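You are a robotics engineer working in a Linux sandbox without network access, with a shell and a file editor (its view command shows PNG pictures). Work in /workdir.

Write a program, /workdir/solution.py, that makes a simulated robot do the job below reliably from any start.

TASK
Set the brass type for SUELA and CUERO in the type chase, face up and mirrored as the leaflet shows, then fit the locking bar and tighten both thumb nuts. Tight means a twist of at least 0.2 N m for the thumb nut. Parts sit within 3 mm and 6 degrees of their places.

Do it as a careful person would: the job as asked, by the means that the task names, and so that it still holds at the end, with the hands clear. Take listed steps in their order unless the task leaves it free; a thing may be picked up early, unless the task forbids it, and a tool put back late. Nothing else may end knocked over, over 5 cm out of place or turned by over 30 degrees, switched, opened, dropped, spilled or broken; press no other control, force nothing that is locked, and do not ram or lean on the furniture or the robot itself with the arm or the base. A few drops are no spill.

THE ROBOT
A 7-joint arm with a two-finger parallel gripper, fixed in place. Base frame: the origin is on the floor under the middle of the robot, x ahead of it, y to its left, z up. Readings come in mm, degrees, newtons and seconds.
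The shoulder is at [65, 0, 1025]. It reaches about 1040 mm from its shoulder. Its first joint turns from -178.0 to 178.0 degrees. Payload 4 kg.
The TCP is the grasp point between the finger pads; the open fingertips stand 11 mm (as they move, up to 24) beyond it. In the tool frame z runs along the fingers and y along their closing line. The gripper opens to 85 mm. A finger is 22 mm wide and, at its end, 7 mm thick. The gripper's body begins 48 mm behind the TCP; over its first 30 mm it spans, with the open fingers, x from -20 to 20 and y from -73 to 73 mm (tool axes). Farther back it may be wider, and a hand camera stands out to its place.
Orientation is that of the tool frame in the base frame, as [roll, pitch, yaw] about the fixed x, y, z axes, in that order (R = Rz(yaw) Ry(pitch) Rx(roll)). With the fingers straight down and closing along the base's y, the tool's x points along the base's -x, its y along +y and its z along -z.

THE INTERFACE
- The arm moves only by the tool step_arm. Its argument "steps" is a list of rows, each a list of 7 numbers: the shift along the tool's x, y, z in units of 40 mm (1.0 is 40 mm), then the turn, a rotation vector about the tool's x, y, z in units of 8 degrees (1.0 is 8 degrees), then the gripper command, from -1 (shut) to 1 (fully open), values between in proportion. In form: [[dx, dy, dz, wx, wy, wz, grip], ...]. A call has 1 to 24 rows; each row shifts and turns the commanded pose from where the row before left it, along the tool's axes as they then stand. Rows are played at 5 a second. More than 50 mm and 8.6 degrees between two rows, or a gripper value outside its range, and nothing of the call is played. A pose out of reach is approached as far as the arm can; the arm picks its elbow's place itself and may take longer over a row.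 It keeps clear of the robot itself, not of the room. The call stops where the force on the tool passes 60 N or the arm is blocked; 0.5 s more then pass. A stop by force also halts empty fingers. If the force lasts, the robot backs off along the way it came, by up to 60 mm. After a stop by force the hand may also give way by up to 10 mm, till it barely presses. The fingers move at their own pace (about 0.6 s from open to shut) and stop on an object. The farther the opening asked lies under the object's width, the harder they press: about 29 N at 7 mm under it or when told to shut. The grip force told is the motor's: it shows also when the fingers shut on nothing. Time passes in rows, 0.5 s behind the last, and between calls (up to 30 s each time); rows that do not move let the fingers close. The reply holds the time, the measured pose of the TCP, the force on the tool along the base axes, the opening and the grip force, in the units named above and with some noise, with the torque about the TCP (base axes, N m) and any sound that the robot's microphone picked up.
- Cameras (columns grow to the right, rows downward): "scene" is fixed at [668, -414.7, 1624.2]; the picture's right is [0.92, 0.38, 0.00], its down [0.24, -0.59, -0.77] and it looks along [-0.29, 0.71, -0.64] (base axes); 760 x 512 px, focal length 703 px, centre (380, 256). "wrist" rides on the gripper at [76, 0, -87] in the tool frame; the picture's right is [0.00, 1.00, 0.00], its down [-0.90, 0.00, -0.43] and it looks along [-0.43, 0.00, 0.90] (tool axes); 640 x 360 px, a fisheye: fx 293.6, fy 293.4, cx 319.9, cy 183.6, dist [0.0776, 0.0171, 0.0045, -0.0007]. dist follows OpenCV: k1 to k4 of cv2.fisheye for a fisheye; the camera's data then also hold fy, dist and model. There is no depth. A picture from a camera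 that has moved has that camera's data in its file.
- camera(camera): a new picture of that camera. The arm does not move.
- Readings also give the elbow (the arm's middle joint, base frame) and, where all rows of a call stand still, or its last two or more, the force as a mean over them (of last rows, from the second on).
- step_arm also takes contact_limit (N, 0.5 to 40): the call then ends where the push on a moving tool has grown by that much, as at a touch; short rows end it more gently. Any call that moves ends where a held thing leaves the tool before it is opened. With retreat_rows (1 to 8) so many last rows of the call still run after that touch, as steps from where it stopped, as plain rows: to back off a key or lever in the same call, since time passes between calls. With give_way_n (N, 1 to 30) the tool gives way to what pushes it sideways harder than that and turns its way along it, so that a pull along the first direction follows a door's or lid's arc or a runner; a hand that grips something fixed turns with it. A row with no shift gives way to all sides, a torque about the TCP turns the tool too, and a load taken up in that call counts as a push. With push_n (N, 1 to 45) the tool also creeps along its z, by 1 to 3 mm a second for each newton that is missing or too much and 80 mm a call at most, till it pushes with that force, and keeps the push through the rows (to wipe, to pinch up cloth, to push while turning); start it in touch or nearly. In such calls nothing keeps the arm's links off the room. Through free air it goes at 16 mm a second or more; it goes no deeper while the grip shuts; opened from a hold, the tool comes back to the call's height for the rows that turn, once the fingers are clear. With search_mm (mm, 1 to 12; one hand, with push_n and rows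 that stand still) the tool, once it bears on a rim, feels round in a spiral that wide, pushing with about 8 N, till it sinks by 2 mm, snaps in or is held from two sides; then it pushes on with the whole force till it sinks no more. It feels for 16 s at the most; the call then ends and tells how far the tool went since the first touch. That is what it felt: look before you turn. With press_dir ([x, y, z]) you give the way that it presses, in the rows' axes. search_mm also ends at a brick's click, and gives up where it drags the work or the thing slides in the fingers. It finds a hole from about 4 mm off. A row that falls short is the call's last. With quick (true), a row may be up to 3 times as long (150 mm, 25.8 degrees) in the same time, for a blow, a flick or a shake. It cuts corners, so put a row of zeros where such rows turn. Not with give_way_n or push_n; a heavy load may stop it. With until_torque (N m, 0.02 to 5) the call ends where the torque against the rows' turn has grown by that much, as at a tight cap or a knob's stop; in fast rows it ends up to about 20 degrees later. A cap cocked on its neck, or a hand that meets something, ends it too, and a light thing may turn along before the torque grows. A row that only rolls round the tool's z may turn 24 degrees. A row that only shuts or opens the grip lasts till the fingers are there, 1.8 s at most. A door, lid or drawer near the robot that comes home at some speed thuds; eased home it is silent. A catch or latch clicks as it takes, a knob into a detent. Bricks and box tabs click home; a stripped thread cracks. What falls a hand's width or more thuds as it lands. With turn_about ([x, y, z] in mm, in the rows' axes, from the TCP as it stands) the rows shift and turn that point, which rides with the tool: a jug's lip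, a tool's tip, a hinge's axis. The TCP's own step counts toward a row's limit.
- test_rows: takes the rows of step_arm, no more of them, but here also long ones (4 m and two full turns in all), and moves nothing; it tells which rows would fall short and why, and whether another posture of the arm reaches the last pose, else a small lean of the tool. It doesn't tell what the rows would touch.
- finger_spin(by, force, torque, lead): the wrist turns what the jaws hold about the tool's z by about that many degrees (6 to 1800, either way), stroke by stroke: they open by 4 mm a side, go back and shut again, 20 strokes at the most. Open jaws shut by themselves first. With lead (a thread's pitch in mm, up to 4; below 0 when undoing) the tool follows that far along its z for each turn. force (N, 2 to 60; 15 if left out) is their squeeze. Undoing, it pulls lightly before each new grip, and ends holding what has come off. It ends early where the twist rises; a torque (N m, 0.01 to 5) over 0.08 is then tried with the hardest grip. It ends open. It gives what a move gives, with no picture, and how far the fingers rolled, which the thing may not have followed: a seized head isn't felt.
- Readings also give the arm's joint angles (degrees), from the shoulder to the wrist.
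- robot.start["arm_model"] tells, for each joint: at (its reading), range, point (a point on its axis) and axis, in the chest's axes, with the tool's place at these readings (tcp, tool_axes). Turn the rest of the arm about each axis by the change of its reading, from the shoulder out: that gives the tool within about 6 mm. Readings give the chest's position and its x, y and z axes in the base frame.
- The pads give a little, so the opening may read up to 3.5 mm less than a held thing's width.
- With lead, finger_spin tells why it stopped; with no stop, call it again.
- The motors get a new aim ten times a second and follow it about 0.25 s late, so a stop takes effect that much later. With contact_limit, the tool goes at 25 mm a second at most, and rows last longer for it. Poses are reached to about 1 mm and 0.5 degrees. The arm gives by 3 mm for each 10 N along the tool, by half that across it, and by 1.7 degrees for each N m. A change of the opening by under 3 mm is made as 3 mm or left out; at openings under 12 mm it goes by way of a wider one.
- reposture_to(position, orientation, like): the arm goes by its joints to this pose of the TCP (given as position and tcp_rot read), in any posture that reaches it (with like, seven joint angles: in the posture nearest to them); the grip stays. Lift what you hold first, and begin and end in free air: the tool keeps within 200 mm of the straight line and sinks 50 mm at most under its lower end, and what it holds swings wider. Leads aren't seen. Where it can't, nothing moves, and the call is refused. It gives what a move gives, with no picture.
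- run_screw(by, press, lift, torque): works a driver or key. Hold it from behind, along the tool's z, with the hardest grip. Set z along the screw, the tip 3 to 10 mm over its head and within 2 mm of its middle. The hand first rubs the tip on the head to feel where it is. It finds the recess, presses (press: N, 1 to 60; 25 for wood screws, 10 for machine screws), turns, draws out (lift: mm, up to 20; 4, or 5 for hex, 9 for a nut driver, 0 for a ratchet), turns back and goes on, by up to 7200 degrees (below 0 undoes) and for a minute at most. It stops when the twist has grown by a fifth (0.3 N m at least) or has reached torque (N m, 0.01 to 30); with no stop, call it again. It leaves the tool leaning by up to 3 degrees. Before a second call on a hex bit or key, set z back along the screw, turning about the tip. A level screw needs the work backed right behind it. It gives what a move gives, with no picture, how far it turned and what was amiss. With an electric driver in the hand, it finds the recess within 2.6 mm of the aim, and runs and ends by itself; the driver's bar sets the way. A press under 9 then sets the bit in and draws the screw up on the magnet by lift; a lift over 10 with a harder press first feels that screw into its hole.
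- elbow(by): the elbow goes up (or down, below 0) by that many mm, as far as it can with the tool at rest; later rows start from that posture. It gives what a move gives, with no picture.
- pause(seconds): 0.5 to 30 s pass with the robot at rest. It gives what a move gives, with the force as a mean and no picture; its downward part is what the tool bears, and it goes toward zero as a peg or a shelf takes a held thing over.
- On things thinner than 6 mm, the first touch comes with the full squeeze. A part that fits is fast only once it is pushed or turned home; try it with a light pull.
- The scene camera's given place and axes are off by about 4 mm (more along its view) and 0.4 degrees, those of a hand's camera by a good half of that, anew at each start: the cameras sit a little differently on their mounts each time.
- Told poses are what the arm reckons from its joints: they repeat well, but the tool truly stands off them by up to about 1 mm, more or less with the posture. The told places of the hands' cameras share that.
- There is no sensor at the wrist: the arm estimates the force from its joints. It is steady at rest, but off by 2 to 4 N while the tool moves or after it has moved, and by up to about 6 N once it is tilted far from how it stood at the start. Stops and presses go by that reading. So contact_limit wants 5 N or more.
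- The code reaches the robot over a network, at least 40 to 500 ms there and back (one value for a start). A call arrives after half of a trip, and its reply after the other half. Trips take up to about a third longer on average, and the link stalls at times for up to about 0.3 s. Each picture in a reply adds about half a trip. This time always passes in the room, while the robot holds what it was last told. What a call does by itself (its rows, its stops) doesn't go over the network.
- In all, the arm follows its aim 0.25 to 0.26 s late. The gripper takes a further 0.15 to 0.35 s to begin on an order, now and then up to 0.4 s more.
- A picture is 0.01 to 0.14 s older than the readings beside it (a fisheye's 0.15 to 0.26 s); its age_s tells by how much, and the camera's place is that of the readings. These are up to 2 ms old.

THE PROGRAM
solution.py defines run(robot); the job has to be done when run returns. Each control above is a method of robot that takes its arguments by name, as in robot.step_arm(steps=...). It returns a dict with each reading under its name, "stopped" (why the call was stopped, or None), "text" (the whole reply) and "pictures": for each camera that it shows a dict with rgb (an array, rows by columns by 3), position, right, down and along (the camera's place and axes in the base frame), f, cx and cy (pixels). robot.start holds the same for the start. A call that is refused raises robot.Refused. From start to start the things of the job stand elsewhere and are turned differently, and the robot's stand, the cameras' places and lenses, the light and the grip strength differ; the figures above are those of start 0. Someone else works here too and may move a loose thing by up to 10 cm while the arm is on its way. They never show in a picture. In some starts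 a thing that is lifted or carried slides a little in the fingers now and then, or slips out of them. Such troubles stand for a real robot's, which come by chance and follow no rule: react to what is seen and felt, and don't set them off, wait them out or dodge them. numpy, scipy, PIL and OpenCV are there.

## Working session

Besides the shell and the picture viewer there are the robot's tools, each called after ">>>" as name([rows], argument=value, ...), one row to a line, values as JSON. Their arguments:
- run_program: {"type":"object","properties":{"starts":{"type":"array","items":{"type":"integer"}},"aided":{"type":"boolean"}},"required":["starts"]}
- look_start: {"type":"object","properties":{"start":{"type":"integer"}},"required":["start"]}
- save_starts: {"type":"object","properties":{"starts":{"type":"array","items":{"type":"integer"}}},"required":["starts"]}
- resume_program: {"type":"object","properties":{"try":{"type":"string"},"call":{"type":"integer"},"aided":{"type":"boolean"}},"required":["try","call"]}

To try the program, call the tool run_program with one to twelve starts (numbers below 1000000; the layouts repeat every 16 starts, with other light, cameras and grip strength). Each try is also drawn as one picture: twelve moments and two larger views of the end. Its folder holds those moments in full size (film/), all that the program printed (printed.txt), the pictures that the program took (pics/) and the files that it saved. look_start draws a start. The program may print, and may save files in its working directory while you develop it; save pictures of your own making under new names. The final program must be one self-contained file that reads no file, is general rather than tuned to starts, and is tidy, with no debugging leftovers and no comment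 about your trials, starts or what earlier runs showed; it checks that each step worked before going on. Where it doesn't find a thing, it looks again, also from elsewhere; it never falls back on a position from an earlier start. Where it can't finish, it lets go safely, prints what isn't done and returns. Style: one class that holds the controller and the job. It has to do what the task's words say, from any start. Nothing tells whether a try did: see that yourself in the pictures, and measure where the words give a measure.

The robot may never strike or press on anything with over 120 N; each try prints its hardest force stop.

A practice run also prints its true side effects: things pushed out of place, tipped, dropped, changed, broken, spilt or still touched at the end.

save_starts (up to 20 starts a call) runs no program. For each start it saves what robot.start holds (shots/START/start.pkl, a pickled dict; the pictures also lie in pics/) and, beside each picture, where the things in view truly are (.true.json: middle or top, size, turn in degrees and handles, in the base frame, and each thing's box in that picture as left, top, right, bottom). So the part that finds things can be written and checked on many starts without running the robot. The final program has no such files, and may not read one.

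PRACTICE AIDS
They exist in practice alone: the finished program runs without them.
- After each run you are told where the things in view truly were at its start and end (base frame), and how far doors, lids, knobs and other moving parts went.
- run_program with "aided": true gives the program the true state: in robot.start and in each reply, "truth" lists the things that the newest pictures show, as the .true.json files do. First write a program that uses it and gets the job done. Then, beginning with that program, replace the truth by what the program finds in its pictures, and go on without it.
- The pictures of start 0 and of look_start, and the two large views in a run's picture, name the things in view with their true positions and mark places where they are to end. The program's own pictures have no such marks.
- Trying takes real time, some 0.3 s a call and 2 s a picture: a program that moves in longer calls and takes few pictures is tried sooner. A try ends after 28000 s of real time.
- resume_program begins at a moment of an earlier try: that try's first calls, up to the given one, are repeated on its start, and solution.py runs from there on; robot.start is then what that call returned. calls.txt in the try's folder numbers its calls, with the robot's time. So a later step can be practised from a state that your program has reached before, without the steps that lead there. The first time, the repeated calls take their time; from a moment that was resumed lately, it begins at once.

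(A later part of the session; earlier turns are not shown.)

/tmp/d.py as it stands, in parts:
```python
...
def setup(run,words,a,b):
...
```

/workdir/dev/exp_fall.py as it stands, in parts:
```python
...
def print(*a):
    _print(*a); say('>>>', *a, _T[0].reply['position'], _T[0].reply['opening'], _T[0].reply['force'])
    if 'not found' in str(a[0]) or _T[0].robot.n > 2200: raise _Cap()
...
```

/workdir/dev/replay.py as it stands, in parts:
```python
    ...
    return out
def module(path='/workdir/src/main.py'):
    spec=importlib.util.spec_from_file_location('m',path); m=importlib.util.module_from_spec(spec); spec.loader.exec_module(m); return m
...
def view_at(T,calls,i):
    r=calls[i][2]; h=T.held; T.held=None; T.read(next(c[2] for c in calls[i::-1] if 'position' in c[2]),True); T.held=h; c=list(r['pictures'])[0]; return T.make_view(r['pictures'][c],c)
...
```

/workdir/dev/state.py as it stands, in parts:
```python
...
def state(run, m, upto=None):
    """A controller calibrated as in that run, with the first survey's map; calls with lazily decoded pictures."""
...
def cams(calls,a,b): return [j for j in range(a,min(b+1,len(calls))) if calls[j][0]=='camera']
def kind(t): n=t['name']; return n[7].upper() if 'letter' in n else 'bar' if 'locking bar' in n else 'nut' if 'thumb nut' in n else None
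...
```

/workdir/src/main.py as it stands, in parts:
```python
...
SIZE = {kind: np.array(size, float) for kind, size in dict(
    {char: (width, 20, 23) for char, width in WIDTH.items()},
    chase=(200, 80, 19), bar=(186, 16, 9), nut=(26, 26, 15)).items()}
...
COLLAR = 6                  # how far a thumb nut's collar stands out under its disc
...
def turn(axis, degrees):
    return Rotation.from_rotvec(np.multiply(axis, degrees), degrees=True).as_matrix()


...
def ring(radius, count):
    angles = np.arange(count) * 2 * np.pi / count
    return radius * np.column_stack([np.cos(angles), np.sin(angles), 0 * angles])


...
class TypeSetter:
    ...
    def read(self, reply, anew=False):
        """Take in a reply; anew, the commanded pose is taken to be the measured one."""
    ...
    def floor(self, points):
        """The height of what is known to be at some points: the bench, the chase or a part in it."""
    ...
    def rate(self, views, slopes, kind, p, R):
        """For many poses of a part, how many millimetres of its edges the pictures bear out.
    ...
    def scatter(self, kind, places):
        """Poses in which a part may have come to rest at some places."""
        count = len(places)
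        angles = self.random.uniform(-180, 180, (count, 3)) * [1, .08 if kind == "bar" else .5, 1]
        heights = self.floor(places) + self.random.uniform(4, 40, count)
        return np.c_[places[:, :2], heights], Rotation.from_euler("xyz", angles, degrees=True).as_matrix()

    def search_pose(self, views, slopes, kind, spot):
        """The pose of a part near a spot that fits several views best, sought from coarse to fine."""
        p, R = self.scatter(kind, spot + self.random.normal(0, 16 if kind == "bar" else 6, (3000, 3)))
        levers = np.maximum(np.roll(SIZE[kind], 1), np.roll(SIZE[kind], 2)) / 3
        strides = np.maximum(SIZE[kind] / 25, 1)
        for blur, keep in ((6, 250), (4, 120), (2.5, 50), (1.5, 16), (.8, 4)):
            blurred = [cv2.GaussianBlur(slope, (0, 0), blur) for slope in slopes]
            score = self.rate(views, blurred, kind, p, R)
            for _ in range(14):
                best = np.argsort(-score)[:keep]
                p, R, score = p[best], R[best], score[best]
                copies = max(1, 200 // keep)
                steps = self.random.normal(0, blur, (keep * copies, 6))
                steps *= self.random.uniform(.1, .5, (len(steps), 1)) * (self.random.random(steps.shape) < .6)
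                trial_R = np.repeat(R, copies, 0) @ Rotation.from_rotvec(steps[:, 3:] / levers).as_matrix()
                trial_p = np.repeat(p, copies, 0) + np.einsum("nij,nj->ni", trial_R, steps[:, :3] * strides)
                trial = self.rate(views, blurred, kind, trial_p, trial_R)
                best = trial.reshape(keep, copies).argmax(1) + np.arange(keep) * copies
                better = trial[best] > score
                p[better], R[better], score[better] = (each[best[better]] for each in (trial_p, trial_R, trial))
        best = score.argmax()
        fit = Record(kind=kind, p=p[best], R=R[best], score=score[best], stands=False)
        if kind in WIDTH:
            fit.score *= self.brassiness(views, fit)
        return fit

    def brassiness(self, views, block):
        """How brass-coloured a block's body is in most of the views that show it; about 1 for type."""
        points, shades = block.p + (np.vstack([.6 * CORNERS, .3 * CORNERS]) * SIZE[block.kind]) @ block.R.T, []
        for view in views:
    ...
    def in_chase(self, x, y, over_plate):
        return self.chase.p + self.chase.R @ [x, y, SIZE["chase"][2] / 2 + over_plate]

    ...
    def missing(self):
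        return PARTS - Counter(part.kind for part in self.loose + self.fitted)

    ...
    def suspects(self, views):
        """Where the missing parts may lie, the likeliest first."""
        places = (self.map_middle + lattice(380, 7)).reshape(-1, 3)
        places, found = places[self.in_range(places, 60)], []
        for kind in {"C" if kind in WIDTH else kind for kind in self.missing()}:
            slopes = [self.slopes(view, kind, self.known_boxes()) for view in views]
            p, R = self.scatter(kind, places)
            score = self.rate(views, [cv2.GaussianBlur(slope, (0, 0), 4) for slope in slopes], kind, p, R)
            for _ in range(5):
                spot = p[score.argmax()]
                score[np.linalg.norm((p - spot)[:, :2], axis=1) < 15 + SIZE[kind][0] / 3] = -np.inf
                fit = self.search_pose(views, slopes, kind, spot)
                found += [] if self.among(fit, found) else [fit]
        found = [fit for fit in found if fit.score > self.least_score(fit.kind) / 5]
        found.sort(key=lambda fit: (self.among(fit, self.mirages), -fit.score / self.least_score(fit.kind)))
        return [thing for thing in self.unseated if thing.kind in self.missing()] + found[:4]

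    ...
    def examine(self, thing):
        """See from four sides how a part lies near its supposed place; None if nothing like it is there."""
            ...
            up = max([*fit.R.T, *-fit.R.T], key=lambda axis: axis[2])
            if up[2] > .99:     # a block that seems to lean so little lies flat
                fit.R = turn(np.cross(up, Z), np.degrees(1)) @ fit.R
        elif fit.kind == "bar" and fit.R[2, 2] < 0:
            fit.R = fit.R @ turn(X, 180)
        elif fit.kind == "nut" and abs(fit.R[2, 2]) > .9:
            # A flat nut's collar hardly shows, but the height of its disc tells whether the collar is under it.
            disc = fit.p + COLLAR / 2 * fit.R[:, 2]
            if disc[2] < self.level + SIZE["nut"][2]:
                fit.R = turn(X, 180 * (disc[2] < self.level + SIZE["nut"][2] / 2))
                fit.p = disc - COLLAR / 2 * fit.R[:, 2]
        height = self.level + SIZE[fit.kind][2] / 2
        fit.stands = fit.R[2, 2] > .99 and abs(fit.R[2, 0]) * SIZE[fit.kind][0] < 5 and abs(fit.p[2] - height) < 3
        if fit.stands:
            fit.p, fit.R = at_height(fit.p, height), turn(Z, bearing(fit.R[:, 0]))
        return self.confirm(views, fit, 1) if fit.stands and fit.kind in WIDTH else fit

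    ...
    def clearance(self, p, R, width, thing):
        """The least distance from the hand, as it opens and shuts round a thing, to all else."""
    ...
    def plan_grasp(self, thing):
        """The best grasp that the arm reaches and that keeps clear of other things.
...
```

View /tmp/v.png

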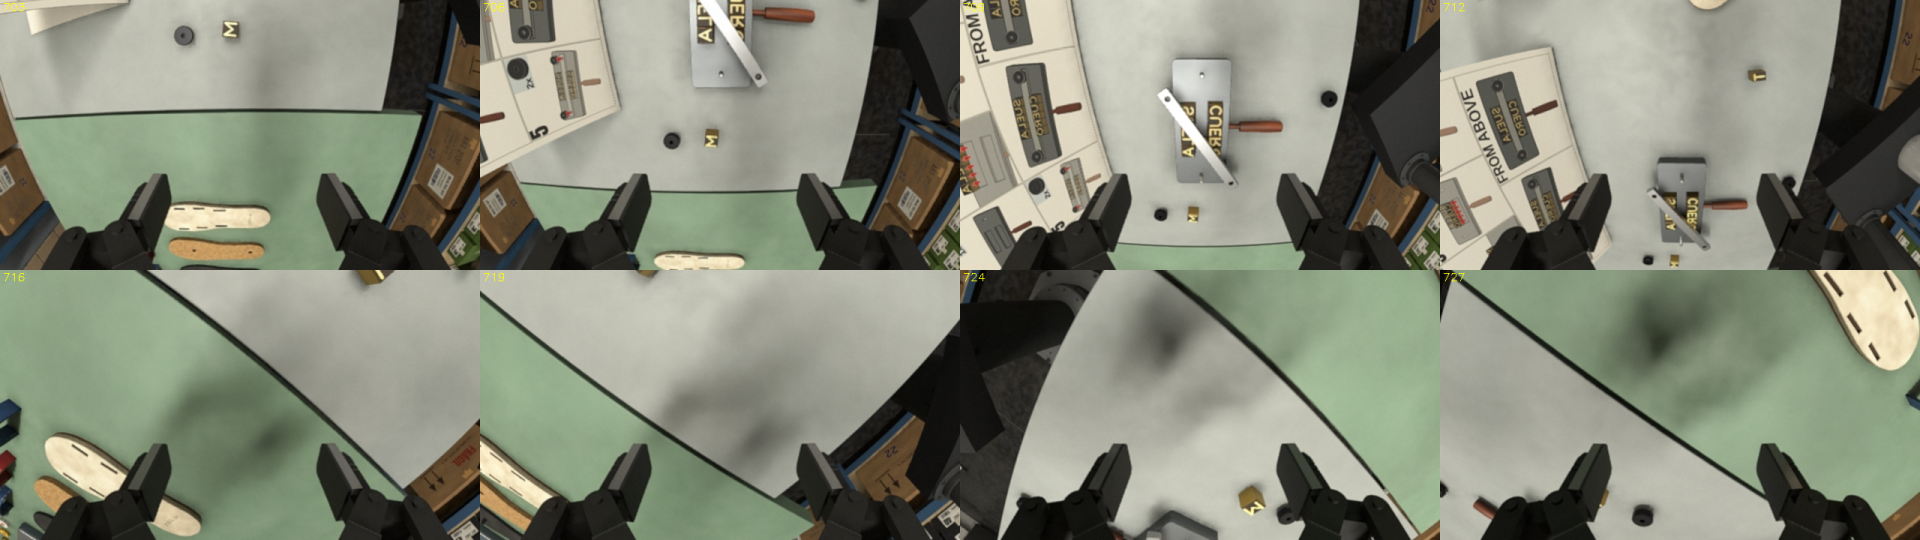

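```bash
cd /workdir; python3 - <<'E'
s=open('src/main.py').read()
def rep(a,b):
    global s
    assert s.count(a)==1,(s.count(a),a); s=s.replace(a,b)
rep('''            fit.score *= self.brassiness(views, fit)
        return fit
''','''            fit.score *= self.brassiness(views, fit)
        elif kind == "bar":     # a seam runs on where a bar would end
            ends = fit.p + np.outer((-.5, .5), SIZE[kind][0] * fit.R[:, 0])
            fit.score -= max(0, self.rate(views, blurred, kind, ends, np.array([fit.R] * 2)).sum() - fit.score)
        return fit
''')
rep('''            p, R = self.scatter(kind, places)
            score = self.rate(views, [cv2.GaussianBlur(slope, (0, 0), 4) for slope in slopes], kind, p, R)
            for _ in range(5):
                spot = p[score.argmax()]
                score[np.linalg.norm((p - spot)[:, :2], axis=1) < 15 + SIZE[kind][0] / 3] = -np.inf
''','''            blurred = [cv2.GaussianBlur(slope, (0, 0), 4) for slope in slopes]
            score = np.max([self.rate(views, blurred, kind, *self.scatter(kind, places)) for _ in range(4)], 0)
            for _ in range(7):
                spot = places[score.argmax()]
                score[np.linalg.norm(places - spot, axis=1) < 15 + SIZE[kind][0] / 3] = -np.inf
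''')
rep('''            if disc[2] < self.level + SIZE["nut"][2]:
                fit.R = turn(X, 180 * (disc[2] < self.level + SIZE["nut"][2] / 2))
                fit.p = disc - COLLAR / 2 * fit.R[:, 2]
''','''            ground = self.floor(disc + ring(10, 8)).max()
            upright = disc[2] - ground > SIZE["nut"][2] / 2
            if ground == self.level and disc[2] - ground < SIZE["nut"][2]:
                fit.R = np.eye(3)
            fit.R = fit.R @ turn(X, 180 * (upright != (fit.R[2, 2] > 0)))
            fit.p = disc - COLLAR / 2 * fit.R[:, 2]
''')
open('src/main.py','w').write(s)
E
cat > /tmp/h.py <<'E'
import sys,time; sys.path.insert(0,'/tmp')
from d import *
def loose(T,calls,js):
    L=[]
    for j in js:
        for o in calls[j][2]['truth']:
            if kind(o) and o['centre'][2]<757 and not any(np.linalg.norm(x.p-o['centre'])<3 for x in L): L.append(m.Record(kind=kind(o),p=np.array(o['centre']),R=m.turn(m.Z,o['yaw'])))
    return L
def exam(T,views,thing):
    it=iter(views); T.rise=lambda:None; T.grip=lambda g:None; T.travel=lambda p,R:None; T.look=lambda:next(it)
    return T.examine(thing)
def pr(T,f): return f and (f.kind,round(getattr(f,'score',0)),((f.p-T.in_chase(0,0,0))@T.chase.R).round(1),f.R[2].round(2),f.stands)
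W=('SUELA','CUERO')
if sys.argv[1]=='bar':
    for run,a,b,ex in (('041_start10',698,712,(713,727)),('041_start10',744,756,(757,771)),('041_start10',1008,1020,(1021,1035)),('041_start13',718,731,(732,746)),('040_start12',1548,1561,(1577,1593)),('040_start9',1532,1545,(1546,1560)),('040_start3',1186,1200,(1218,1232))):
        T,calls,views,tr=setup(run,W,*ex); js=cams(calls,a,b)[-4:]
        T.loose=loose(T,calls,js); t=[o for j in js for o in calls[j][2]['truth'] if kind(o)=='bar'][0]; t0=time.time()
        print(run,js,T.missing(),[(f.kind,round(f.score),int(np.linalg.norm(f.p-t['centre']))) for f in T.suspects([view_at(T,calls,j) for j in js])],round(time.time()-t0))
        print('    examine',pr(T,exam(T,views,m.Record(kind='bar',p=np.mean([v.p for v in views],0),stands=False))),flush=True)
else:
    for run,n in (('041_start13',931),('041_start13',975),('041_start13',1020),('041_start13',1150),('041_start2',1349),('041_start2',1389),('041_start2',1542),('041_start2',1571)):
        T,calls,views,tr=setup(run,W,n-15,n)
        T.fitted.append(m.Record(kind='bar',row=None,p=(m.SIZE['chase']+m.SIZE['bar'])*m.Z/2))
        mid=np.mean([v.p for v in views],0); t=min([o for o in tr if kind(o)=='nut'],key=lambda o:np.linalg.norm((o['centre']-mid)[:2]))
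        f=exam(T,views,m.Record(kind='nut',p=np.array(t['centre']),stands=False)); C=T.chase.R
        print(run,n,pr(T,f),'err',f.p-t['centre'],'tilt',t.get('tilt'))
        g=T.plan_grasp(f)
        print('    grasp tip',(g.p+24*g.R[:,2]-T.in_chase(0,0,0))@C,'y',C.T@g.R[:,1],'z',C.T@g.R[:,2],'w %.1f'%g.width,'cost %.0f clear %.1f'%(g.cost,T.clearance(g.p,g.R,g.width,f)),flush=True)
E
python3 - <<'E'
import sys; sys.path.insert(0,'/workdir/dev')
from state import *
m=module()
for r in ('041_start10','041_start13','041_start2'): state(r,m)
E
(timeout 500 python3 /tmp/h.py bar > /tmp/o1.txt 2>&1 &  timeout 500 python3 /tmp/h.py nut > /tmp/o2.txt 2>&1; wait); cat /tmp/o1.txt /tmp/o2.txt
```

```text
041_start10 [703, 706, 709, 712] Counter({'bar': 1}) [('bar', 185, 1), ('bar', 106, 161), ('bar', 96, 278), ('bar', 93, 279)] 13
    examine None
041_start10 [747, 750, 753, 756] Counter({'bar': 1}) [('bar', 183, 1), ('bar', 126, 175), ('bar', 96, 278), ('bar', 80, 276)] 14
    examine None
041_start10 [1011, 1014, 1017, 1020] Counter({'bar': 1}) [('bar', 185, 1), ('bar', 137, 160), ('bar', 91, 279), ('bar', 79, 276)] 14
    examine None
041_start13 [722, 725, 728, 731] Counter({'bar': 1}) [('bar', 202, 1), ('bar', 121, 413), ('bar', 118, 193), ('bar', 100, 198)] 14
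    examine ('bar', 248, array([19.7, 10.4, 21.6]), array([ 0.  , -0.08,  1.  ]), np.False_)
040_start12 [1552, 1555, 1558, 1561] Counter({'bar': 1}) [('bar', 169, 3), ('bar', 123, 77), ('bar', 82, 384), ('bar', 73, 129)] 14
    examine ('bar', 237, array([-30.8,  -8.3,  24.8]), array([0.05, 0.05, 1.  ]), np.False_)
040_start9 [1536, 1539, 1542, 1545] Counter({'bar': 1}) [('bar', 226, 2), ('bar', 208, 17), ('bar', 75, 343), ('bar', 74, 325)] 14
    examine ('bar', 264, array([-19.7, -10.3,  24.3]), array([0.05, 0.05, 1.  ]), np.False_)
040_start3 [1191, 1194, 1197, 1200] Counter({'bar': 1}) [('bar', 189, 9), ('bar', 154, 443), ('bar', 85, 371), ('bar', 64, 371)] 15
    examine ('bar', 272, array([19.8,  2.3, 18.4]), array([-0.09,  0.79,  0.6 ]), np.False_)
041_start13 931 ('nut', 90, array([ 59.5, -18.3,  14.9]), array([-0.27,  0.18, -0.95]), np.False_) err [-0.19 -1.05  6.  ] tilt 15
    grasp tip [ 60.32 -18.59  18.43] y [ 0.9  -0.36 -0.24] z [-0.4  -0.46 -0.79] w 26.0 cost 119 clear 4.4
041_start13 975 ('nut', 78, array([ 51.7, -23.2,   9.1]), array([ 0.02, -0.07,  1.  ]), np.False_) err [1.13 0.1  2.25] tilt 0
    grasp tip [ 56.14 -23.96  11.6 ] y [-0.16 -0.97 -0.16] z [ 0.03  0.16 -0.99] w 26.0 cost 55 clear 3.7
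041_start13 1020 ('nut', 74, array([ 51.1, -21.7,  14.7]), array([-0.02,  0.03, -1.  ]), np.False_) err [0.69 0.32 7.82] tilt 0
    grasp tip [ 51.12 -21.75  18.37] y [-0.01 -1.   -0.06] z [-0.57  0.05 -0.82] w 26.0 cost 104 clear 3.8
041_start13 1150 ('nut', 99, array([70.6,  0.2, 14.7]), array([-0.04, -0.03, -1.  ]), np.False_) err [ 1.37 -0.05  7.79] tilt 0
    grasp tip [70.6   0.14 17.3 ] y [-0.04 -1.   -0.03] z [-0.57  0.05 -0.82] w 26.0 cost 103 clear 4.9
041_start2 1349 ('nut', 79, array([57.1, -1.1, 16.4]), array([ 0.07, -0.1 ,  0.99]), np.False_) err [0.09 0.16 0.41] tilt 0
    grasp tip [57.11 -1.04 10.92] y [-0.02  1.    0.01] z [-0.    0.01 -1.  ] w 26.0 cost 31 clear 3.8
041_start2 1389 ('nut', 83, array([66.6,  4. , 18.7]), array([-0.42, -0.24,  0.87]), np.False_) err [ 0.38 -0.35 -0.35] tilt 24
    grasp tip [66.38  3.02 10.75] y [ 0.26  0.96 -0.13] z [-0.03 -0.12 -0.99] w 26.0 cost 39 clear 3.4
041_start2 1542 ('nut', 66, array([80.3, -0.9, 23. ]), array([0.02, 0.03, 1.  ]), np.False_) err [-0.33 -0.23  0.97] tilt 0
    grasp tip [80.3  -0.94 18.94] y [-0.01  1.   -0.  ] z [ 0. -0. -1.] w 26.0 cost 30 clear 7.4
041_start2 1571 ('nut', 127, array([ -91.4, -139.2,  -11.5]), array([0., 0., 1.]), np.True_) err [-0.24  0.48  0.5 ] tilt 0
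    grasp tip [ -91.38 -139.19  -15.  ] y [ 0.26 -0.97  0.  ] z [ 0.  0. -1.] w 26.0 cost 0 clear 49.0
```

```bash
cd /workdir; python3 - <<'E'
s=open('src/main.py').read()
def rep(a,b):
    global s
    assert s.count(a)==1,(s.count(a),a); s=s.replace(a,b)
rep('''            ground = self.floor(disc + ring(10, 8)).max()
            upright = disc[2] - ground > SIZE["nut"][2] / 2
            if ground == self.level and disc[2] - ground < SIZE["nut"][2]:
                fit.R = np.eye(3)
''','''            upright = disc[2] - self.floor(disc) > SIZE["nut"][2] / 2
            fit.R = np.eye(3) if disc[2] < self.level + SIZE["nut"][2] else fit.R
''')
open('src/main.py','w').write(s)
E
timeout 500 python3 /tmp/h.py nut; awk 'length>120' src/main.py; python3 -m pyflakes src/main.py 2>&1 | head
```

```text
041_start13 931 ('nut', 90, array([ 58.7, -16.5,   9.2]), array([-0.27, -0.18,  0.95]), np.False_) err [0.46 0.77 0.33] tilt 15
    grasp tip [ 58.73 -17.15  11.25] y [ 0.09 -0.95 -0.31] z [-0.03  0.3  -0.95] w 26.0 cost 59 clear 3.8
041_start13 975 ('nut', 78, array([ 51.7, -23.2,   9.1]), array([ 0.02, -0.07,  1.  ]), np.False_) err [1.13 0.1  2.25] tilt 0
    grasp tip [ 56.14 -23.96  11.6 ] y [-0.16 -0.97 -0.16] z [ 0.03  0.16 -0.99] w 26.0 cost 55 clear 3.7
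041_start13 1020 ('nut', 74, array([ 50.9, -21.7,   8.7]), array([-0.02, -0.03,  1.  ]), np.False_) err [0.53 0.48 1.83] tilt 0
    grasp tip [ 59.89 -21.48  11.2 ] y [ 0.03 -0.99 -0.14] z [-0.    0.14 -0.99] w 26.0 cost 56 clear 4.0
041_start13 1150 ('nut', 99, array([70.6,  0.2, 14.7]), array([-0.04, -0.03, -1.  ]), np.False_) err [ 1.37 -0.05  7.79] tilt 0
    grasp tip [70.6   0.14 17.3 ] y [-0.04 -1.   -0.03] z [-0.57  0.05 -0.82] w 26.0 cost 103 clear 4.9
041_start2 1349 ('nut', 79, array([57.1, -1.1, 16.4]), array([ 0.07, -0.1 ,  0.99]), np.False_) err [0.09 0.16 0.41] tilt 0
    grasp tip [57.11 -1.04 10.92] y [-0.02  1.    0.01] z [-0.    0.01 -1.  ] w 26.0 cost 31 clear 3.8
041_start2 1389 ('nut', 83, array([66.6,  4. , 18.7]), array([-0.42, -0.24,  0.87]), np.False_) err [ 0.38 -0.35 -0.35] tilt 24
    grasp tip [66.38  3.02 10.75] y [ 0.26  0.96 -0.13] z [-0.03 -0.12 -0.99] w 26.0 cost 39 clear 3.4
041_start2 1542 ('nut', 66, array([80.3, -0.9, 23. ]), array([0.02, 0.03, 1.  ]), np.False_) err [-0.33 -0.23  0.97] tilt 0
    grasp tip [80.3  -0.94 18.94] y [-0.01  1.   -0.  ] z [ 0. -0. -1.] w 26.0 cost 30 clear 7.4
041_start2 1571 ('nut', 127, array([ -91.4, -139.2,  -11.5]), array([0., 0., 1.]), np.True_) err [-0.24  0.48  0.5 ] tilt 0
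    grasp tip [ -91.38 -139.19  -15.  ] y [ 0.26 -0.97  0.  ] z [ 0.  0. -1.] w 26.0 cost 0 clear 49.0
python3.13: No module named pyflakes
```

```bash
cd /workdir; cp src/main.py solution.py; cp src/main.py dev/main_v042.py; python3 - <<'E'
import ast
src=open('solution.py').read(); t=ast.parse(src)
names={n.id for n in ast.walk(t) if isinstance(n,ast.Name) and isinstance(n.ctx,ast.Load)}
attrs={n.attr for n in ast.walk(t) if isinstance(n,ast.Attribute)}
top=[x.id for n in t.body if isinstance(n,ast.Assign) for tg in n.targets for x in ast.walk(tg) if isinstance(x,ast.Name)]
print('unused consts',[n for n in top if n not in names])
print('unused defs',[n.name for n in ast.walk(t) if isinstance(n,ast.FunctionDef) and n.name not in names|attrs])
print([w for w in ('open(','truth','TESTDROP','pickle') if w in src])
E
```

```text
unused consts []
unused defs ['run', '__init__']
[]
```

>>> run_program(starts=[308,309,310,311,312,313,314,315,316,317,318,319])

```text
start 308: the program ran to its end; ended at 1624 s after 919 calls; force stops 0; side effects: none; picture: runs/042_start308/film.png
truly, at the start (base frame, mm): letter s type middle [442.0, 223.0, 752.0], turned 2.0 degrees; letter u type middle [347.0, 553.0, 752.0], turned 85.0 degrees; letter e type middle [657.0, 307.0, 752.0], turned -78.0 degrees; letter l type middle [170.0, 534.0, 752.0], turned 36.0 degrees; letter a type middle [229.0, 544.0, 752.0], turned -3.0 degrees; letter c type middle [250.0, 403.0, 752.0], turned 147.0 degrees; letter u type middle [338.0, 308.0, 752.0], turned 153.0 degrees; letter e type middle [349.0, 254.0, 752.0], turned 40.0 degrees; letter r type middle [590.0, 241.0, 752.0], turned 70.0 degrees; letter o type middle [282.0, 615.0, 752.0], turned 140.0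 degrees; locking bar middle [542.0, 310.0, 744.0], turned 66.0 degrees; thumb nut middle [403.0, 611.0, 747.0], turned -79.0 degrees; thumb nut middle [380.0, 215.0, 747.0], turned 97.0 degrees; type chase middle [398.0, 412.0, 760.0], turned -45.0 degrees; letter t type middle [523.0, 198.0, 752.0], turned -35.0 degrees; letter m type middle [311.0, 580.0, 752.0], turned -51.0 degrees
truly, at the end (base frame, mm): letter s type middle [462.0, 433.0, 764.0], turned 134.0 degrees; letter u type middle [424.0, 419.0, 764.0], turned -46.0 degrees; letter e type middle [440.0, 456.0, 764.0], turned -46.0 degrees; letter l type middle [430.0, 466.0, 764.0], turned -46.0 degrees; letter a type middle [418.0, 479.0, 764.0], turned -46.0 degrees; letter c type middle [435.0, 406.0, 764.0], turned -46.0 degrees; letter u type middle [451.0, 445.0, 764.0], turned -46.0 degrees; letter e type middle [412.0, 429.0, 764.0], turned -46.0 degrees; letter r type middle [402.0, 440.0, 764.0], turned -46.0 degrees; letter o type middle [390.0, 454.0, 764.0], turned -46.0 degrees; locking bar middle [425.0, 444.0, 763.0], turned 135.0 degrees; thumb nut middle [481.0, 387.0, 775.0], turned -111.0 degrees; thumb nut middle [369.0, 501.0, 775.0], turned 94.0 degrees; type chase middle [395.0, 414.0, 760.0], turned -46.0 degrees; letter m type middle [311.0, 580.0, 752.0], turned -51.0 degrees; leaflet middle [583.0, 656.0, 873.0], turned -38.0 degrees
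Trouble: S slipped out of the fingers
Trouble: R slipped out of the fingers
The job is done.

start 309: the program ran to its end; ended at 1365 s after 724 calls; force stops 0; side effects: none; picture: runs/042_start309/film.png
truly, at the start (base frame, mm): letter s type middle [583.0, 325.0, 752.0], turned 142.0 degrees; letter u type middle [254.0, 537.0, 752.0], turned 143.0 degrees; letter e type middle [481.0, 339.0, 752.0], turned -33.0 degrees; letter l type middle [298.0, 727.0, 752.0], turned 66.0 degrees; letter a type middle [374.0, 260.0, 752.0], turned -28.0 degrees; letter c type middle [216.0, 483.0, 752.0], turned -87.0 degrees; letter u type middle [220.0, 316.0, 752.0], turned -118.0 degrees; letter e type middle [176.0, 336.0, 752.0], turned 7.0 degrees; letter r type middle [406.0, 297.0, 752.0], turned -77.0 degrees; letter o type middle [255.0, 293.0, 752.0], turned 123.0 degrees; locking bar middle [364.0, 559.0, 744.0], turned 132.0 degrees; thumb nut middle [214.0, 649.0, 747.0], turned -92.0 degrees; thumb nut middle [513.0, 408.0, 747.0], turned -120.0 degrees; type chase middle [327.0, 412.0, 760.0], turned -45.0 degrees; letter m type middle [240.0, 580.0, 752.0], turned -51.0 degrees
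truly, at the end (base frame, mm): letter s type middle [393.0, 432.0, 764.0], turned 135.0 degrees; letter u type middle [382.0, 443.0, 764.0], turned -45.0 degrees; letter e type middle [371.0, 455.0, 764.0], turned -45.0 degrees; letter l type middle [361.0, 464.0, 764.0], turned -45.0 degrees; letter a type middle [349.0, 476.0, 764.0], turned -44.0 degrees; letter c type middle [367.0, 405.0, 764.0], turned -45.0 degrees; letter u type middle [356.0, 417.0, 764.0], turned -45.0 degrees; letter e type middle [344.0, 427.0, 764.0], turned -45.0 degrees; letter r type middle [333.0, 438.0, 764.0], turned -44.0 degrees; letter o type middle [320.0, 451.0, 764.0], turned 136.0 degrees; locking bar middle [357.0, 442.0, 763.0], turned 135.0 degrees; thumb nut middle [414.0, 386.0, 775.0], turned -137.0 degrees; thumb nut middle [300.0, 498.0, 775.0], turned -136.0 degrees; type chase middle [327.0, 412.0, 760.0], turned -45.0 degrees; letter m type middle [240.0, 580.0, 752.0], turned -51.0 degrees; leaflet middle [554.0, 614.0, 873.0], turned -47.0 degrees
Trouble: R slipped out of the fingers
The job is done.

start 310: the program ran to its end; ended at 1848 s after 1025 calls; force stops 0; side effects: none; picture: runs/042_start310/film.png
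truly, at the start (base frame, mm): letter s type middle [288.0, 322.0, 752.0], turned -16.0 degrees; letter u type middle [499.0, 531.0, 752.0], turned 88.0 degrees; letter e type middle [325.0, 270.0, 752.0], turned 38.0 degrees; letter l type middle [237.0, 569.0, 752.0], turned 88.0 degrees; letter a type middle [449.0, 329.0, 752.0], turned -55.0 degrees; letter c type middle [184.0, 567.0, 752.0], turned 79.0 degrees; letter u type middle [580.0, 321.0, 752.0], turned -98.0 degrees; letter e type middle [217.0, 668.0, 752.0], turned 114.0 degrees; letter r type middle [546.0, 395.0, 752.0], turned 70.0 degrees; letter o type middle [352.0, 632.0, 752.0], turned 158.0 degrees; locking bar middle [443.0, 525.0, 744.0], turned -44.0 degrees; thumb nut middle [174.0, 478.0, 747.0], turned 25.0 degrees; thumb nut middle [429.0, 263.0, 747.0], turned -114.0 degrees; type chase middle [362.0, 447.0, 760.0], turned -45.0 degrees; letter t type middle [488.0, 233.0, 752.0], turned -35.0 degrees; letter m type middle [276.0, 615.0, 752.0], turned -51.0 degrees
truly, at the end (base frame, mm): letter s type middle [429.0, 468.0, 764.0], turned 135.0 degrees; letter u type middle [391.0, 452.0, 764.0], turned -45.0 degrees; letter e type middle [380.0, 463.0, 764.0], turned -45.0 degrees; letter l type middle [397.0, 500.0, 764.0], turned -45.0 degrees; letter a type middle [384.0, 513.0, 764.0], turned -45.0 degrees; letter c type middle [402.0, 440.0, 764.0], turned -45.0 degrees; letter u type middle [418.0, 479.0, 764.0], turned -45.0 degrees; letter e type middle [407.0, 490.0, 764.0], turned -45.0 degrees; letter r type middle [369.0, 474.0, 764.0], turned -45.0 degrees; letter o type middle [356.0, 487.0, 764.0], turned 135.0 degrees; locking bar middle [392.0, 477.0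, 763.0], turned -45.0 degrees; thumb nut middle [336.0, 534.0, 775.0], turned -28.0 degrees; thumb nut middle [449.0, 421.0, 775.0], turned -125.0 degrees; type chase middle [362.0, 447.0, 760.0], turned -45.0 degrees; letter m type middle [275.0, 616.0, 752.0], turned -51.0 degrees; leaflet middle [592.0, 645.0, 873.0], turned -48.0 degrees
Trouble: U slipped out of the fingers
Trouble: E slipped out of the fingers
Trouble: stopped in row 1: the held thing left the tool; the commanded pose is now the measured one
The job is done.

start 311: the program ran to its end; ended at 1037 s after 630 calls; force stops 0; side effects: none; picture: runs/042_start311/film.png
truly, at the start (base frame, mm): letter s type middle [367.0, 286.0, 752.0], turned -86.0 degrees; letter u type middle [309.0, 280.0, 752.0], turned -46.0 degrees; letter e type middle [537.0, 264.0, 752.0], turned 121.0 degrees; letter l type middle [253.0, 364.0, 752.0], turned -138.0 degrees; letter a type middle [477.0, 320.0, 752.0], turned -59.0 degrees; letter c type middle [246.0, 588.0, 752.0], turned -151.0 degrees; letter u type middle [653.0, 377.0, 752.0], turned -145.0 degrees; letter e type middle [198.0, 495.0, 752.0], turned -143.0 degrees; letter r type middle [644.0, 310.0, 752.0], turned 39.0 degrees; letter o type middle [181.0, 405.0, 752.0], turned -82.0 degrees; locking bar middle [500.0, 478.0, 744.0], turned 138.0 degrees; thumb nut middle [422.0, 573.0, 747.0], turned 138.0 degrees; thumb nut middle [427.0, 278.0, 747.0], turned -83.0 degrees; heel lift middle [617.0, 91.0, 744.0], turned -115.0 degrees; heel lift middle [619.0, 206.0, 744.0], turned -10.0 degrees; letter t type middle [488.0, 233.0, 752.0], turned -35.0 degrees
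truly, at the end (base frame, mm): letter s type middle [429.0, 468.0, 764.0], turned -45.0 degrees; letter u type middle [418.0, 479.0, 764.0], turned -45.0 degrees; letter e type middle [407.0, 490.0, 764.0], turned -45.0 degrees; letter l type middle [397.0, 500.0, 764.0], turned -45.0 degrees; letter a type middle [386.0, 511.0, 764.0], turned -45.0 degrees; letter c type middle [403.0, 441.0, 764.0], turned -45.0 degrees; letter u type middle [391.0, 452.0, 764.0], turned -45.0 degrees; letter e type middle [380.0, 463.0, 764.0], turned -45.0 degrees; letter r type middle [369.0, 474.0, 764.0], turned -45.0 degrees; letter o type middle [356.0, 488.0, 764.0], turned 135.0 degrees; locking bar middle [393.0, 478.0, 763.0], turned 135.0 degrees; thumb nut middle [336.0, 534.0, 775.0], turned 101.0 degrees; thumb nut middle [449.0, 421.0, 775.0], turned -96.0 degrees; type chase middle [362.0, 448.0, 760.0], turned -45.0 degrees; letter m type middle [276.0, 615.0, 752.0], turned -51.0 degrees; leaflet middle [552.0, 653.0, 873.0], turned -45.0 degrees
The job is done.

start 312: the program ran to its end; ended at 4151 s after 1718 calls; force stops 0; side effects: none; picture: runs/042_start312/film.png
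truly, at the start (base frame, mm): letter s type middle [660.0, 5.0, 752.0], turned -166.0 degrees; letter u type middle [432.0, 365.0, 752.0], turned 64.0 degrees; letter e type middle [566.0, 85.0, 752.0], turned -157.0 degrees; letter l type middle [414.0, 312.0, 752.0], turned 35.0 degrees; letter a type middle [608.0, 141.0, 752.0], turned 151.0 degrees; letter c type middle [577.0, 455.0, 752.0], turned -12.0 degrees; letter u type middle [678.0, 83.0, 752.0], turned 88.0 degrees; letter e type middle [568.0, 575.0, 752.0], turned -176.0 degrees; letter r type middle [577.0, 37.0, 752.0], turned 67.0 degrees; letter o type middle [464.0, 485.0, 752.0], turned 135.0 degrees; locking bar middle [696.0, 581.0, 744.0], turned 84.0 degrees; thumb nut middle [688.0, 381.0, 747.0], turned -75.0 degrees; thumb nut middle [785.0, 39.0, 747.0], turned 106.0 degrees; letter t type middle [510.0, 70.0, 752.0], turned -80.0 degrees; heel lift middle [583.0, -43.0, 744.0], turned -55.0 degrees; heel lift middle [501.0, -122.0, 744.0], turned -160.0 degrees
truly, at the end (base frame, mm): letter s type middle [632.0, 275.0, 764.0], turned 91.0 degrees; letter u type middle [593.0, 290.0, 764.0], turned -89.0 degrees; letter e type middle [631.0, 306.0, 764.0], turned -89.0 degrees; letter l type middle [630.0, 320.0, 764.0], turned -89.0 degrees; letter a type middle [630.0, 338.0, 764.0], turned -89.0 degrees; letter c type middle [593.0, 273.0, 764.0], turned -89.0 degrees; letter u type middle [631.0, 291.0, 764.0], turned -89.0 degrees; letter e type middle [593.0, 305.0, 764.0], turned -89.0 degrees; letter r type middle [593.0, 320.0, 764.0], turned -89.0 degrees; letter o type middle [593.0, 339.0, 764.0], turned -89.0 degrees; locking bar middle [612.0, 307.0, 763.0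], turned 92.0 degrees; thumb nut middle [614.0, 227.0, 775.0], turned -150.0 degrees; thumb nut middle [610.0, 387.0, 775.0], turned 148.0 degrees; type chase middle [570.0, 306.0, 760.0], turned -89.0 degrees; letter m type middle [630.0, 490.0, 752.0], turned -96.0 degrees; leaflet middle [874.0, 311.0, 873.0], turned -93.0 degrees
Trouble: not found: bar
Trouble: not found: bar
Trouble: not found: bar
Trouble: not found: bar
Trouble: not found: bar
Trouble: not found: bar
Trouble: not found: bar
Trouble: not found: bar
Trouble: not found: bar
Trouble: the fingers missed E
The job is done.

start 313: the program ran to its end; ended at 2288 s after 1136 calls; force stops 0; side effects: none; picture: runs/042_start313/film.png
truly, at the start (base frame, mm): letter s type middle [540.0, 159.0, 752.0], turned 177.0 degrees; letter u type middle [218.0, 327.0, 752.0], turned 81.0 degrees; letter e type middle [561.0, 274.0, 752.0], turned 139.0 degrees; letter l type middle [303.0, 623.0, 752.0], turned -155.0 degrees; letter a type middle [609.0, 348.0, 752.0], turned -1.0 degrees; letter c type middle [175.0, 438.0, 752.0], turned 59.0 degrees; letter u type middle [464.0, 241.0, 752.0], turned 9.0 degrees; letter e type middle [388.0, 514.0, 752.0], turned -10.0 degrees; letter r type middle [730.0, 350.0, 752.0], turned -92.0 degrees; letter o type middle [195.0, 487.0, 752.0], turned -126.0 degrees; locking bar middle [456.0, 512.0, 744.0], turned -41.0 degrees; thumb nut middle [130.0, 490.0, 747.0], turned -101.0 degrees; thumb nut middle [554.0, 368.0, 747.0], turned 89.0 degrees; type chase middle [362.0, 377.0, 760.0], turned -45.0 degrees; letter t type middle [488.0, 163.0, 752.0], turned -35.0 degrees; letter m type middle [276.0, 544.0, 752.0],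 turned -51.0 degrees
truly, at the end (base frame, mm): letter s type middle [429.0, 397.0, 764.0], turned 135.0 degrees; letter u type middle [391.0, 381.0, 764.0], turned -45.0 degrees; letter e type middle [407.0, 419.0, 764.0], turned -45.0 degrees; letter l type middle [396.0, 431.0, 764.0], turned -45.0 degrees; letter a type middle [384.0, 442.0, 764.0], turned -45.0 degrees; letter c type middle [403.0, 370.0, 764.0], turned -45.0 degrees; letter u type middle [418.0, 408.0, 764.0], turned -45.0 degrees; letter e type middle [380.0, 392.0, 764.0], turned -45.0 degrees; letter r type middle [370.0, 403.0, 764.0], turned -45.0 degrees; letter o type middle [357.0, 415.0, 764.0], turned 135.0 degrees; locking bar middle [393.0, 406.0, 763.0], turned -45.0 degrees; thumb nut middle [130.0, 512.0, 747.0], turned -72.0 degrees; thumb nut middle [554.0, 368.0, 747.0], turned 89.0 degrees; letter m type middle [276.0, 544.0, 752.0], turned -51.0 degrees; right footbed middle [67.0, 809.0, 745.0], turned -44.0 degrees; type chase middle [362.0, 377.0, 760.0], turned -45.0 degrees
Trouble: E slipped out of the fingers
Trouble: E slipped out of the fingers
Trouble: E slipped out of the fingers
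Trouble: the fingers met something on their way round L
Trouble: nut slipped out of the fingers
Trouble: the fingers missed nut
Trouble: the fingers missed nut
Trouble: the fingers missed nut
Trouble: the fingers missed nut
Trouble: the fingers missed nut
Trouble: the fingers missed nut
Trouble: the fingers missed nut
Trouble: the fingers missed nut
Not done: a thumb nut, a thumb nut

start 314: the program ran to its end; ended at 1110 s after 617 calls; force stops 0; side effects: none; picture: runs/042_start314/film.png
truly, at the start (base frame, mm): letter s type middle [453.0, 339.0, 752.0], turned -141.0 degrees; letter u type middle [191.0, 502.0, 752.0], turned -129.0 degrees; letter e type middle [506.0, 142.0, 752.0], turned 149.0 degrees; letter l type middle [168.0, 673.0, 752.0], turned -137.0 degrees; letter a type middle [482.0, 242.0, 752.0], turned -34.0 degrees; letter c type middle [368.0, 549.0, 752.0], turned -138.0 degrees; letter u type middle [313.0, 232.0, 752.0], turned 70.0 degrees; letter e type middle [149.0, 444.0, 752.0], turned 148.0 degrees; letter r type middle [352.0, 174.0, 752.0], turned 83.0 degrees; letter o type middle [144.0, 546.0, 752.0], turned -28.0 degrees; locking bar middle [445.0, 520.0, 744.0], turned -44.0 degrees; thumb nut middle [281.0, 628.0, 747.0], turned 163.0 degrees; thumb nut middle [250.0, 267.0, 747.0], turned 120.0 degrees; letter m type middle [240.0, 580.0, 752.0], turned -51.0 degrees; type chase middle [327.0, 412.0, 760.0], turned -45.0 degrees
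truly, at the end (base frame, mm): letter s type middle [393.0, 432.0, 764.0], turned 135.0 degrees; letter u type middle [355.0, 417.0, 764.0], turned -45.0 degrees; letter e type middle [344.0, 427.0, 764.0], turned -45.0 degrees; letter l type middle [361.0, 464.0, 764.0], turned -45.0 degrees; letter a type middle [349.0, 477.0, 764.0], turned -45.0 degrees; letter c type middle [367.0, 405.0, 764.0], turned -45.0 degrees; letter u type middle [382.0, 443.0, 764.0], turned -45.0 degrees; letter e type middle [371.0, 454.0, 764.0], turned -45.0 degrees; letter r type middle [334.0, 438.0, 764.0], turned -45.0 degrees; letter o type middle [322.0, 450.0, 764.0], turned 135.0 degrees; locking bar middle [357.0, 442.0, 763.0], turned -45.0 degrees; thumb nut middle [300.0, 499.0, 775.0], turned 122.0 degrees; thumb nut middle [413.0, 385.0, 775.0], turned 106.0 degrees; type chase middle [327.0, 412.0, 760.0], turned -45.0 degrees; letter m type middle [240.0, 580.0, 752.0], turned -51.0 degrees; leaflet middle [596.0, 585.0, 873.0], turned -40.0 degrees
The job is done.

start 315: the program ran to its end; ended at 1135 s after 618 calls; force stops 0; side effects: none; picture: runs/042_start315/film.png
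truly, at the start (base frame, mm): letter s type middle [632.0, 151.0, 752.0], turned 17.0 degrees; letter u type middle [291.0, 497.0, 752.0], turned 157.0 degrees; letter e type middle [483.0, 240.0, 752.0], turned 144.0 degrees; letter l type middle [278.0, 437.0, 752.0], turned 156.0 degrees; letter a type middle [598.0, 314.0, 752.0], turned -120.0 degrees; letter c type middle [388.0, 530.0, 752.0], turned 180.0 degrees; letter u type middle [690.0, 231.0, 752.0], turned -125.0 degrees; letter e type middle [192.0, 490.0, 752.0], turned 78.0 degrees; letter r type middle [556.0, 127.0, 752.0], turned -84.0 degrees; letter o type middle [406.0, 622.0, 752.0], turned 156.0 degrees; locking bar middle [645.0, 431.0, 744.0], turned -64.0 degrees; thumb nut middle [527.0, 557.0, 747.0], turned 18.0 degrees; thumb nut middle [744.0, 304.0, 747.0], turned -65.0 degrees; type chase middle [468.0, 412.0, 760.0], turned -45.0 degrees; letter t type middle [594.0, 198.0, 752.0], turned -35.0 degrees; letter m type middle [382.0, 580.0, 752.0], turned -51.0 degrees
truly, at the end (base frame, mm): letter s type middle [535.0, 432.0, 764.0], turned 135.0 degrees; letter u type middle [523.0, 443.0, 764.0], turned -45.0 degrees; letter e type middle [513.0, 455.0, 764.0], turned -45.0 degrees; letter l type middle [503.0, 465.0, 764.0], turned -45.0 degrees; letter a type middle [491.0, 476.0, 764.0], turned -45.0 degrees; letter c type middle [509.0, 405.0, 764.0], turned -45.0 degrees; letter u type middle [497.0, 417.0, 764.0], turned -45.0 degrees; letter e type middle [486.0, 428.0, 764.0], turned -45.0 degrees; letter r type middle [475.0, 438.0, 764.0], turned -45.0 degrees; letter o type middle [462.0, 451.0, 764.0], turned -45.0 degrees; locking bar middle [498.0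, 442.0, 763.0], turned -45.0 degrees; thumb nut middle [555.0, 385.0, 775.0], turned -18.0 degrees; thumb nut middle [442.0, 499.0, 775.0], turned -65.0 degrees; type chase middle [468.0, 412.0, 760.0], turned -45.0 degrees; letter m type middle [382.0, 580.0, 752.0], turned -51.0 degrees; leaflet middle [675.0, 673.0, 873.0], turned -48.0 degrees
The job is done.

start 316: the program ran to its end; ended at 1084 s after 666 calls; force stops 0; side effects: none; picture: runs/042_start316/film.png
truly, at the start (base frame, mm): letter s type middle [442.0, 310.0, 752.0], turned -123.0 degrees; letter u type middle [293.0, 567.0, 752.0], turned -52.0 degrees; letter e type middle [363.0, 264.0, 752.0], turned -75.0 degrees; letter l type middle [324.0, 650.0, 752.0], turned -22.0 degrees; letter a type middle [244.0, 530.0, 752.0], turned -173.0 degrees; letter c type middle [163.0, 477.0, 752.0], turned -63.0 degrees; letter u type middle [502.0, 392.0, 752.0], turned -179.0 degrees; letter e type middle [178.0, 600.0, 752.0], turned 41.0 degrees; letter r type middle [709.0, 325.0, 752.0], turned -48.0 degrees; letter o type middle [130.0, 553.0, 752.0], turned -110.0 degrees; locking bar middle [536.0, 448.0, 744.0], turned -46.0 degrees; thumb nut middle [286.0, 705.0, 747.0], turned -102.0 degrees; thumb nut middle [647.0, 356.0, 747.0], turned -111.0 degrees
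truly, at the end (base frame, mm): letter s type middle [429.0, 468.0, 764.0], turned -45.0 degrees; letter u type middle [417.0, 479.0, 764.0], turned -45.0 degrees; letter e type middle [407.0, 491.0, 764.0], turned -45.0 degrees; letter l type middle [396.0, 500.0, 764.0], turned -45.0 degrees; letter a type middle [385.0, 512.0, 764.0], turned -45.0 degrees; letter c type middle [402.0, 440.0, 764.0], turned -45.0 degrees; letter u type middle [391.0, 452.0, 764.0], turned -45.0 degrees; letter e type middle [380.0, 463.0, 764.0], turned -45.0 degrees; letter r type middle [369.0, 474.0, 764.0], turned -45.0 degrees; letter o type middle [357.0, 487.0, 764.0], turned -45.0 degrees; locking bar middle [393.0, 478.0, 763.0], turned -45.0 degrees; thumb nut middle [336.0, 534.0, 775.0], turned -152.0 degrees; thumb nut middle [449.0, 421.0, 775.0], turned -114.0 degrees; type chase middle [362.0, 448.0, 760.0], turned -45.0 degrees; letter m type middle [276.0, 615.0, 752.0], turned -51.0 degrees; leaflet middle [539.0, 665.0, 873.0], turned -45.0 degrees
Trouble: A is not where it was seen
The job is done.

start 317: the program ran to its end; ended at 1200 s after 680 calls; force stops 0; side effects: none; picture: runs/042_start317/film.png
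truly, at the start (base frame, mm): letter s type middle [594.0, 80.0, 752.0], turned 156.0 degrees; letter u type middle [523.0, 368.0, 752.0], turned 39.0 degrees; letter e type middle [481.0, 141.0, 752.0], turned -156.0 degrees; letter l type middle [309.0, 376.0, 752.0], turned 157.0 degrees; letter a type middle [368.0, 105.0, 752.0], turned -103.0 degrees; letter c type middle [201.0, 266.0, 752.0], turned 64.0 degrees; letter u type middle [552.0, 136.0, 752.0], turned -6.0 degrees; letter e type middle [394.0, 489.0, 752.0], turned -128.0 degrees; letter r type middle [637.0, 193.0, 752.0], turned -106.0 degrees; letter o type middle [307.0, 170.0, 752.0], turned 7.0 degrees; locking bar middle [435.0, 399.0, 744.0], turned -46.0 degrees; thumb nut middle [287.0, 484.0, 747.0], turned -122.0 degrees; thumb nut middle [593.0, 284.0, 747.0], turned -156.0 degrees; heel lift middle [652.0, -86.0, 744.0], turned -115.0 degrees; letter t type middle [523.0, 57.0, 752.0], turned -35.0 degrees; heel lift middle [655.0, 29.0, 744.0], turned -10.0 degrees
truly, at the end (base frame, mm): letter s type middle [464.0, 291.0, 764.0], turned 135.0 degrees; letter u type middle [426.0, 275.0, 764.0], turned -45.0 degrees; letter e type middle [442.0, 313.0, 764.0], turned -45.0 degrees; letter l type middle [432.0, 322.0, 764.0], turned -45.0 degrees; letter a type middle [420.0, 334.0, 764.0], turned -45.0 degrees; letter c type middle [437.0, 263.0, 764.0], turned -45.0 degrees; letter u type middle [453.0, 302.0, 764.0], turned -45.0 degrees; letter e type middle [415.0, 286.0, 764.0], turned -45.0 degrees; letter r type middle [405.0, 297.0, 764.0], turned -45.0 degrees; letter o type middle [392.0, 308.0, 764.0], turned 135.0 degrees; locking bar middle [428.0, 301.0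, 763.0], turned -45.0 degrees; thumb nut middle [371.0, 357.0, 775.0], turned -173.0 degrees; thumb nut middle [484.0, 243.0, 775.0], turned -166.0 degrees; type chase middle [397.0, 270.0, 760.0], turned -45.0 degrees; letter m type middle [311.0, 438.0, 752.0], turned -51.0 degrees; leaflet middle [590.0, 544.0, 873.0], turned -45.0 degrees
The job is done.

start 318: the program ran to its end; ended at 1338 s after 645 calls; force stops 0; side effects: none; picture: runs/042_start318/film.png
truly, at the start (base frame, mm): letter s type middle [722.0, 214.0, 752.0], turned -69.0 degrees; letter u type middle [348.0, 417.0, 752.0], turned 2.0 degrees; letter e type middle [790.0, 345.0, 752.0], turned 0.0 degrees; letter l type middle [357.0, 488.0, 752.0], turned 100.0 degrees; letter a type middle [606.0, 262.0, 752.0], turned -112.0 degrees; letter c type middle [432.0, 595.0, 752.0], turned 117.0 degrees; letter u type middle [672.0, 224.0, 752.0], turned -165.0 degrees; letter e type middle [354.0, 542.0, 752.0], turned 67.0 degrees; letter r type middle [705.0, 321.0, 752.0], turned -131.0 degrees; letter o type middle [270.0, 436.0, 752.0], turned -62.0 degrees; locking bar middle [616.0, 433.0, 744.0], turned -37.0 degrees; thumb nut middle [402.0, 461.0, 747.0], turned -147.0 degrees; thumb nut middle [474.0, 543.0, 747.0], turned 137.0 degrees; letter t type middle [629.0, 163.0, 752.0], turned -35.0 degrees; heel lift middle [761.0, 135.0, 744.0], turned -10.0 degrees; heel lift middle [758.0, 21.0, 744.0], turned -115.0 degrees
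truly, at the end (base frame, mm): letter s type middle [570.0, 397.0, 764.0], turned -45.0 degrees; letter u type middle [559.0, 408.0, 764.0], turned -45.0 degrees; letter e type middle [521.0, 392.0, 764.0], turned -45.0 degrees; letter l type middle [538.0, 429.0, 764.0], turned -46.0 degrees; letter a type middle [526.0, 441.0, 764.0], turned -45.0 degrees; letter c type middle [544.0, 369.0, 764.0], turned -45.0 degrees; letter u type middle [532.0, 381.0, 764.0], turned -45.0 degrees; letter e type middle [548.0, 419.0, 764.0], turned -45.0 degrees; letter r type middle [510.0, 403.0, 764.0], turned -45.0 degrees; letter o type middle [498.0, 415.0, 764.0], turned -45.0 degrees; locking bar middle [533.0, 407.0, 763.0], turned -46.0 degrees; thumb nut middle [477.0, 463.0, 775.0], turned 171.0 degrees; thumb nut middle [590.0, 350.0, 775.0], turned 101.0 degrees; type chase middle [503.0, 376.0, 760.0], turned -45.0 degrees; letter m type middle [417.0, 545.0, 752.0], turned -51.0 degrees; leaflet middle [663.0, 612.0, 873.0], turned -49.0 degrees
The job is done.

start 319: the program ran to its end; ended at 1106 s after 684 calls; force stops 0; side effects: none; picture: runs/042_start319/film.png
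truly, at the start (base frame, mm): letter s type middle [401.0, 179.0, 752.0], turned -162.0 degrees; letter u type middle [265.0, 420.0, 752.0], turned 53.0 degrees; letter e type middle [490.0, 51.0, 752.0], turned -148.0 degrees; letter l type middle [445.0, 452.0, 752.0], turned 10.0 degrees; letter a type middle [583.0, 162.0, 752.0], turned -138.0 degrees; letter c type middle [382.0, 499.0, 752.0], turned -37.0 degrees; letter u type middle [513.0, 87.0, 752.0], turned 42.0 degrees; letter e type middle [307.0, 525.0, 752.0], turned 160.0 degrees; letter r type middle [537.0, 127.0, 752.0], turned -12.0 degrees; letter o type middle [281.0, 454.0, 752.0], turned -132.0 degrees; locking bar middle [568.0, 242.0, 744.0], turned -132.0 degrees; thumb nut middle [278.0, 350.0, 747.0], turned -107.0 degrees; thumb nut middle [706.0, 237.0, 747.0], turned 164.0 degrees; letter t type middle [559.0, 92.0, 752.0], turned -35.0 degrees; type chase middle [433.0, 306.0, 760.0], turned -45.0 degrees; heel lift middle [690.0, 64.0, 744.0], turned -10.0 degrees
truly, at the end (base frame, mm): letter s type middle [499.0, 326.0, 764.0], turned -45.0 degrees; letter u type middle [461.0, 310.0, 764.0], turned -45.0 degrees; letter e type middle [450.0, 322.0, 764.0], turned -45.0 degrees; letter l type middle [467.0, 358.0, 764.0], turned -45.0 degrees; letter a type middle [455.0, 370.0, 764.0], turned -45.0 degrees; letter c type middle [473.0, 299.0, 764.0], turned -45.0 degrees; letter u type middle [488.0, 337.0, 764.0], turned -45.0 degrees; letter e type middle [477.0, 348.0, 764.0], turned -45.0 degrees; letter r type middle [439.0, 332.0, 764.0], turned -45.0 degrees; letter o type middle [427.0, 345.0, 764.0], turned 135.0 degrees; locking bar middle [463.0, 336.0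, 763.0], turned -45.0 degrees; thumb nut middle [519.0, 279.0, 775.0], turned -143.0 degrees; thumb nut middle [406.0, 392.0, 775.0], turned 159.0 degrees; type chase middle [433.0, 306.0, 760.0], turned -45.0 degrees; letter m type middle [346.0, 474.0, 752.0], turned -51.0 degrees; leaflet middle [627.0, 535.0, 873.0], turned -38.0 degrees
The job is done.
```

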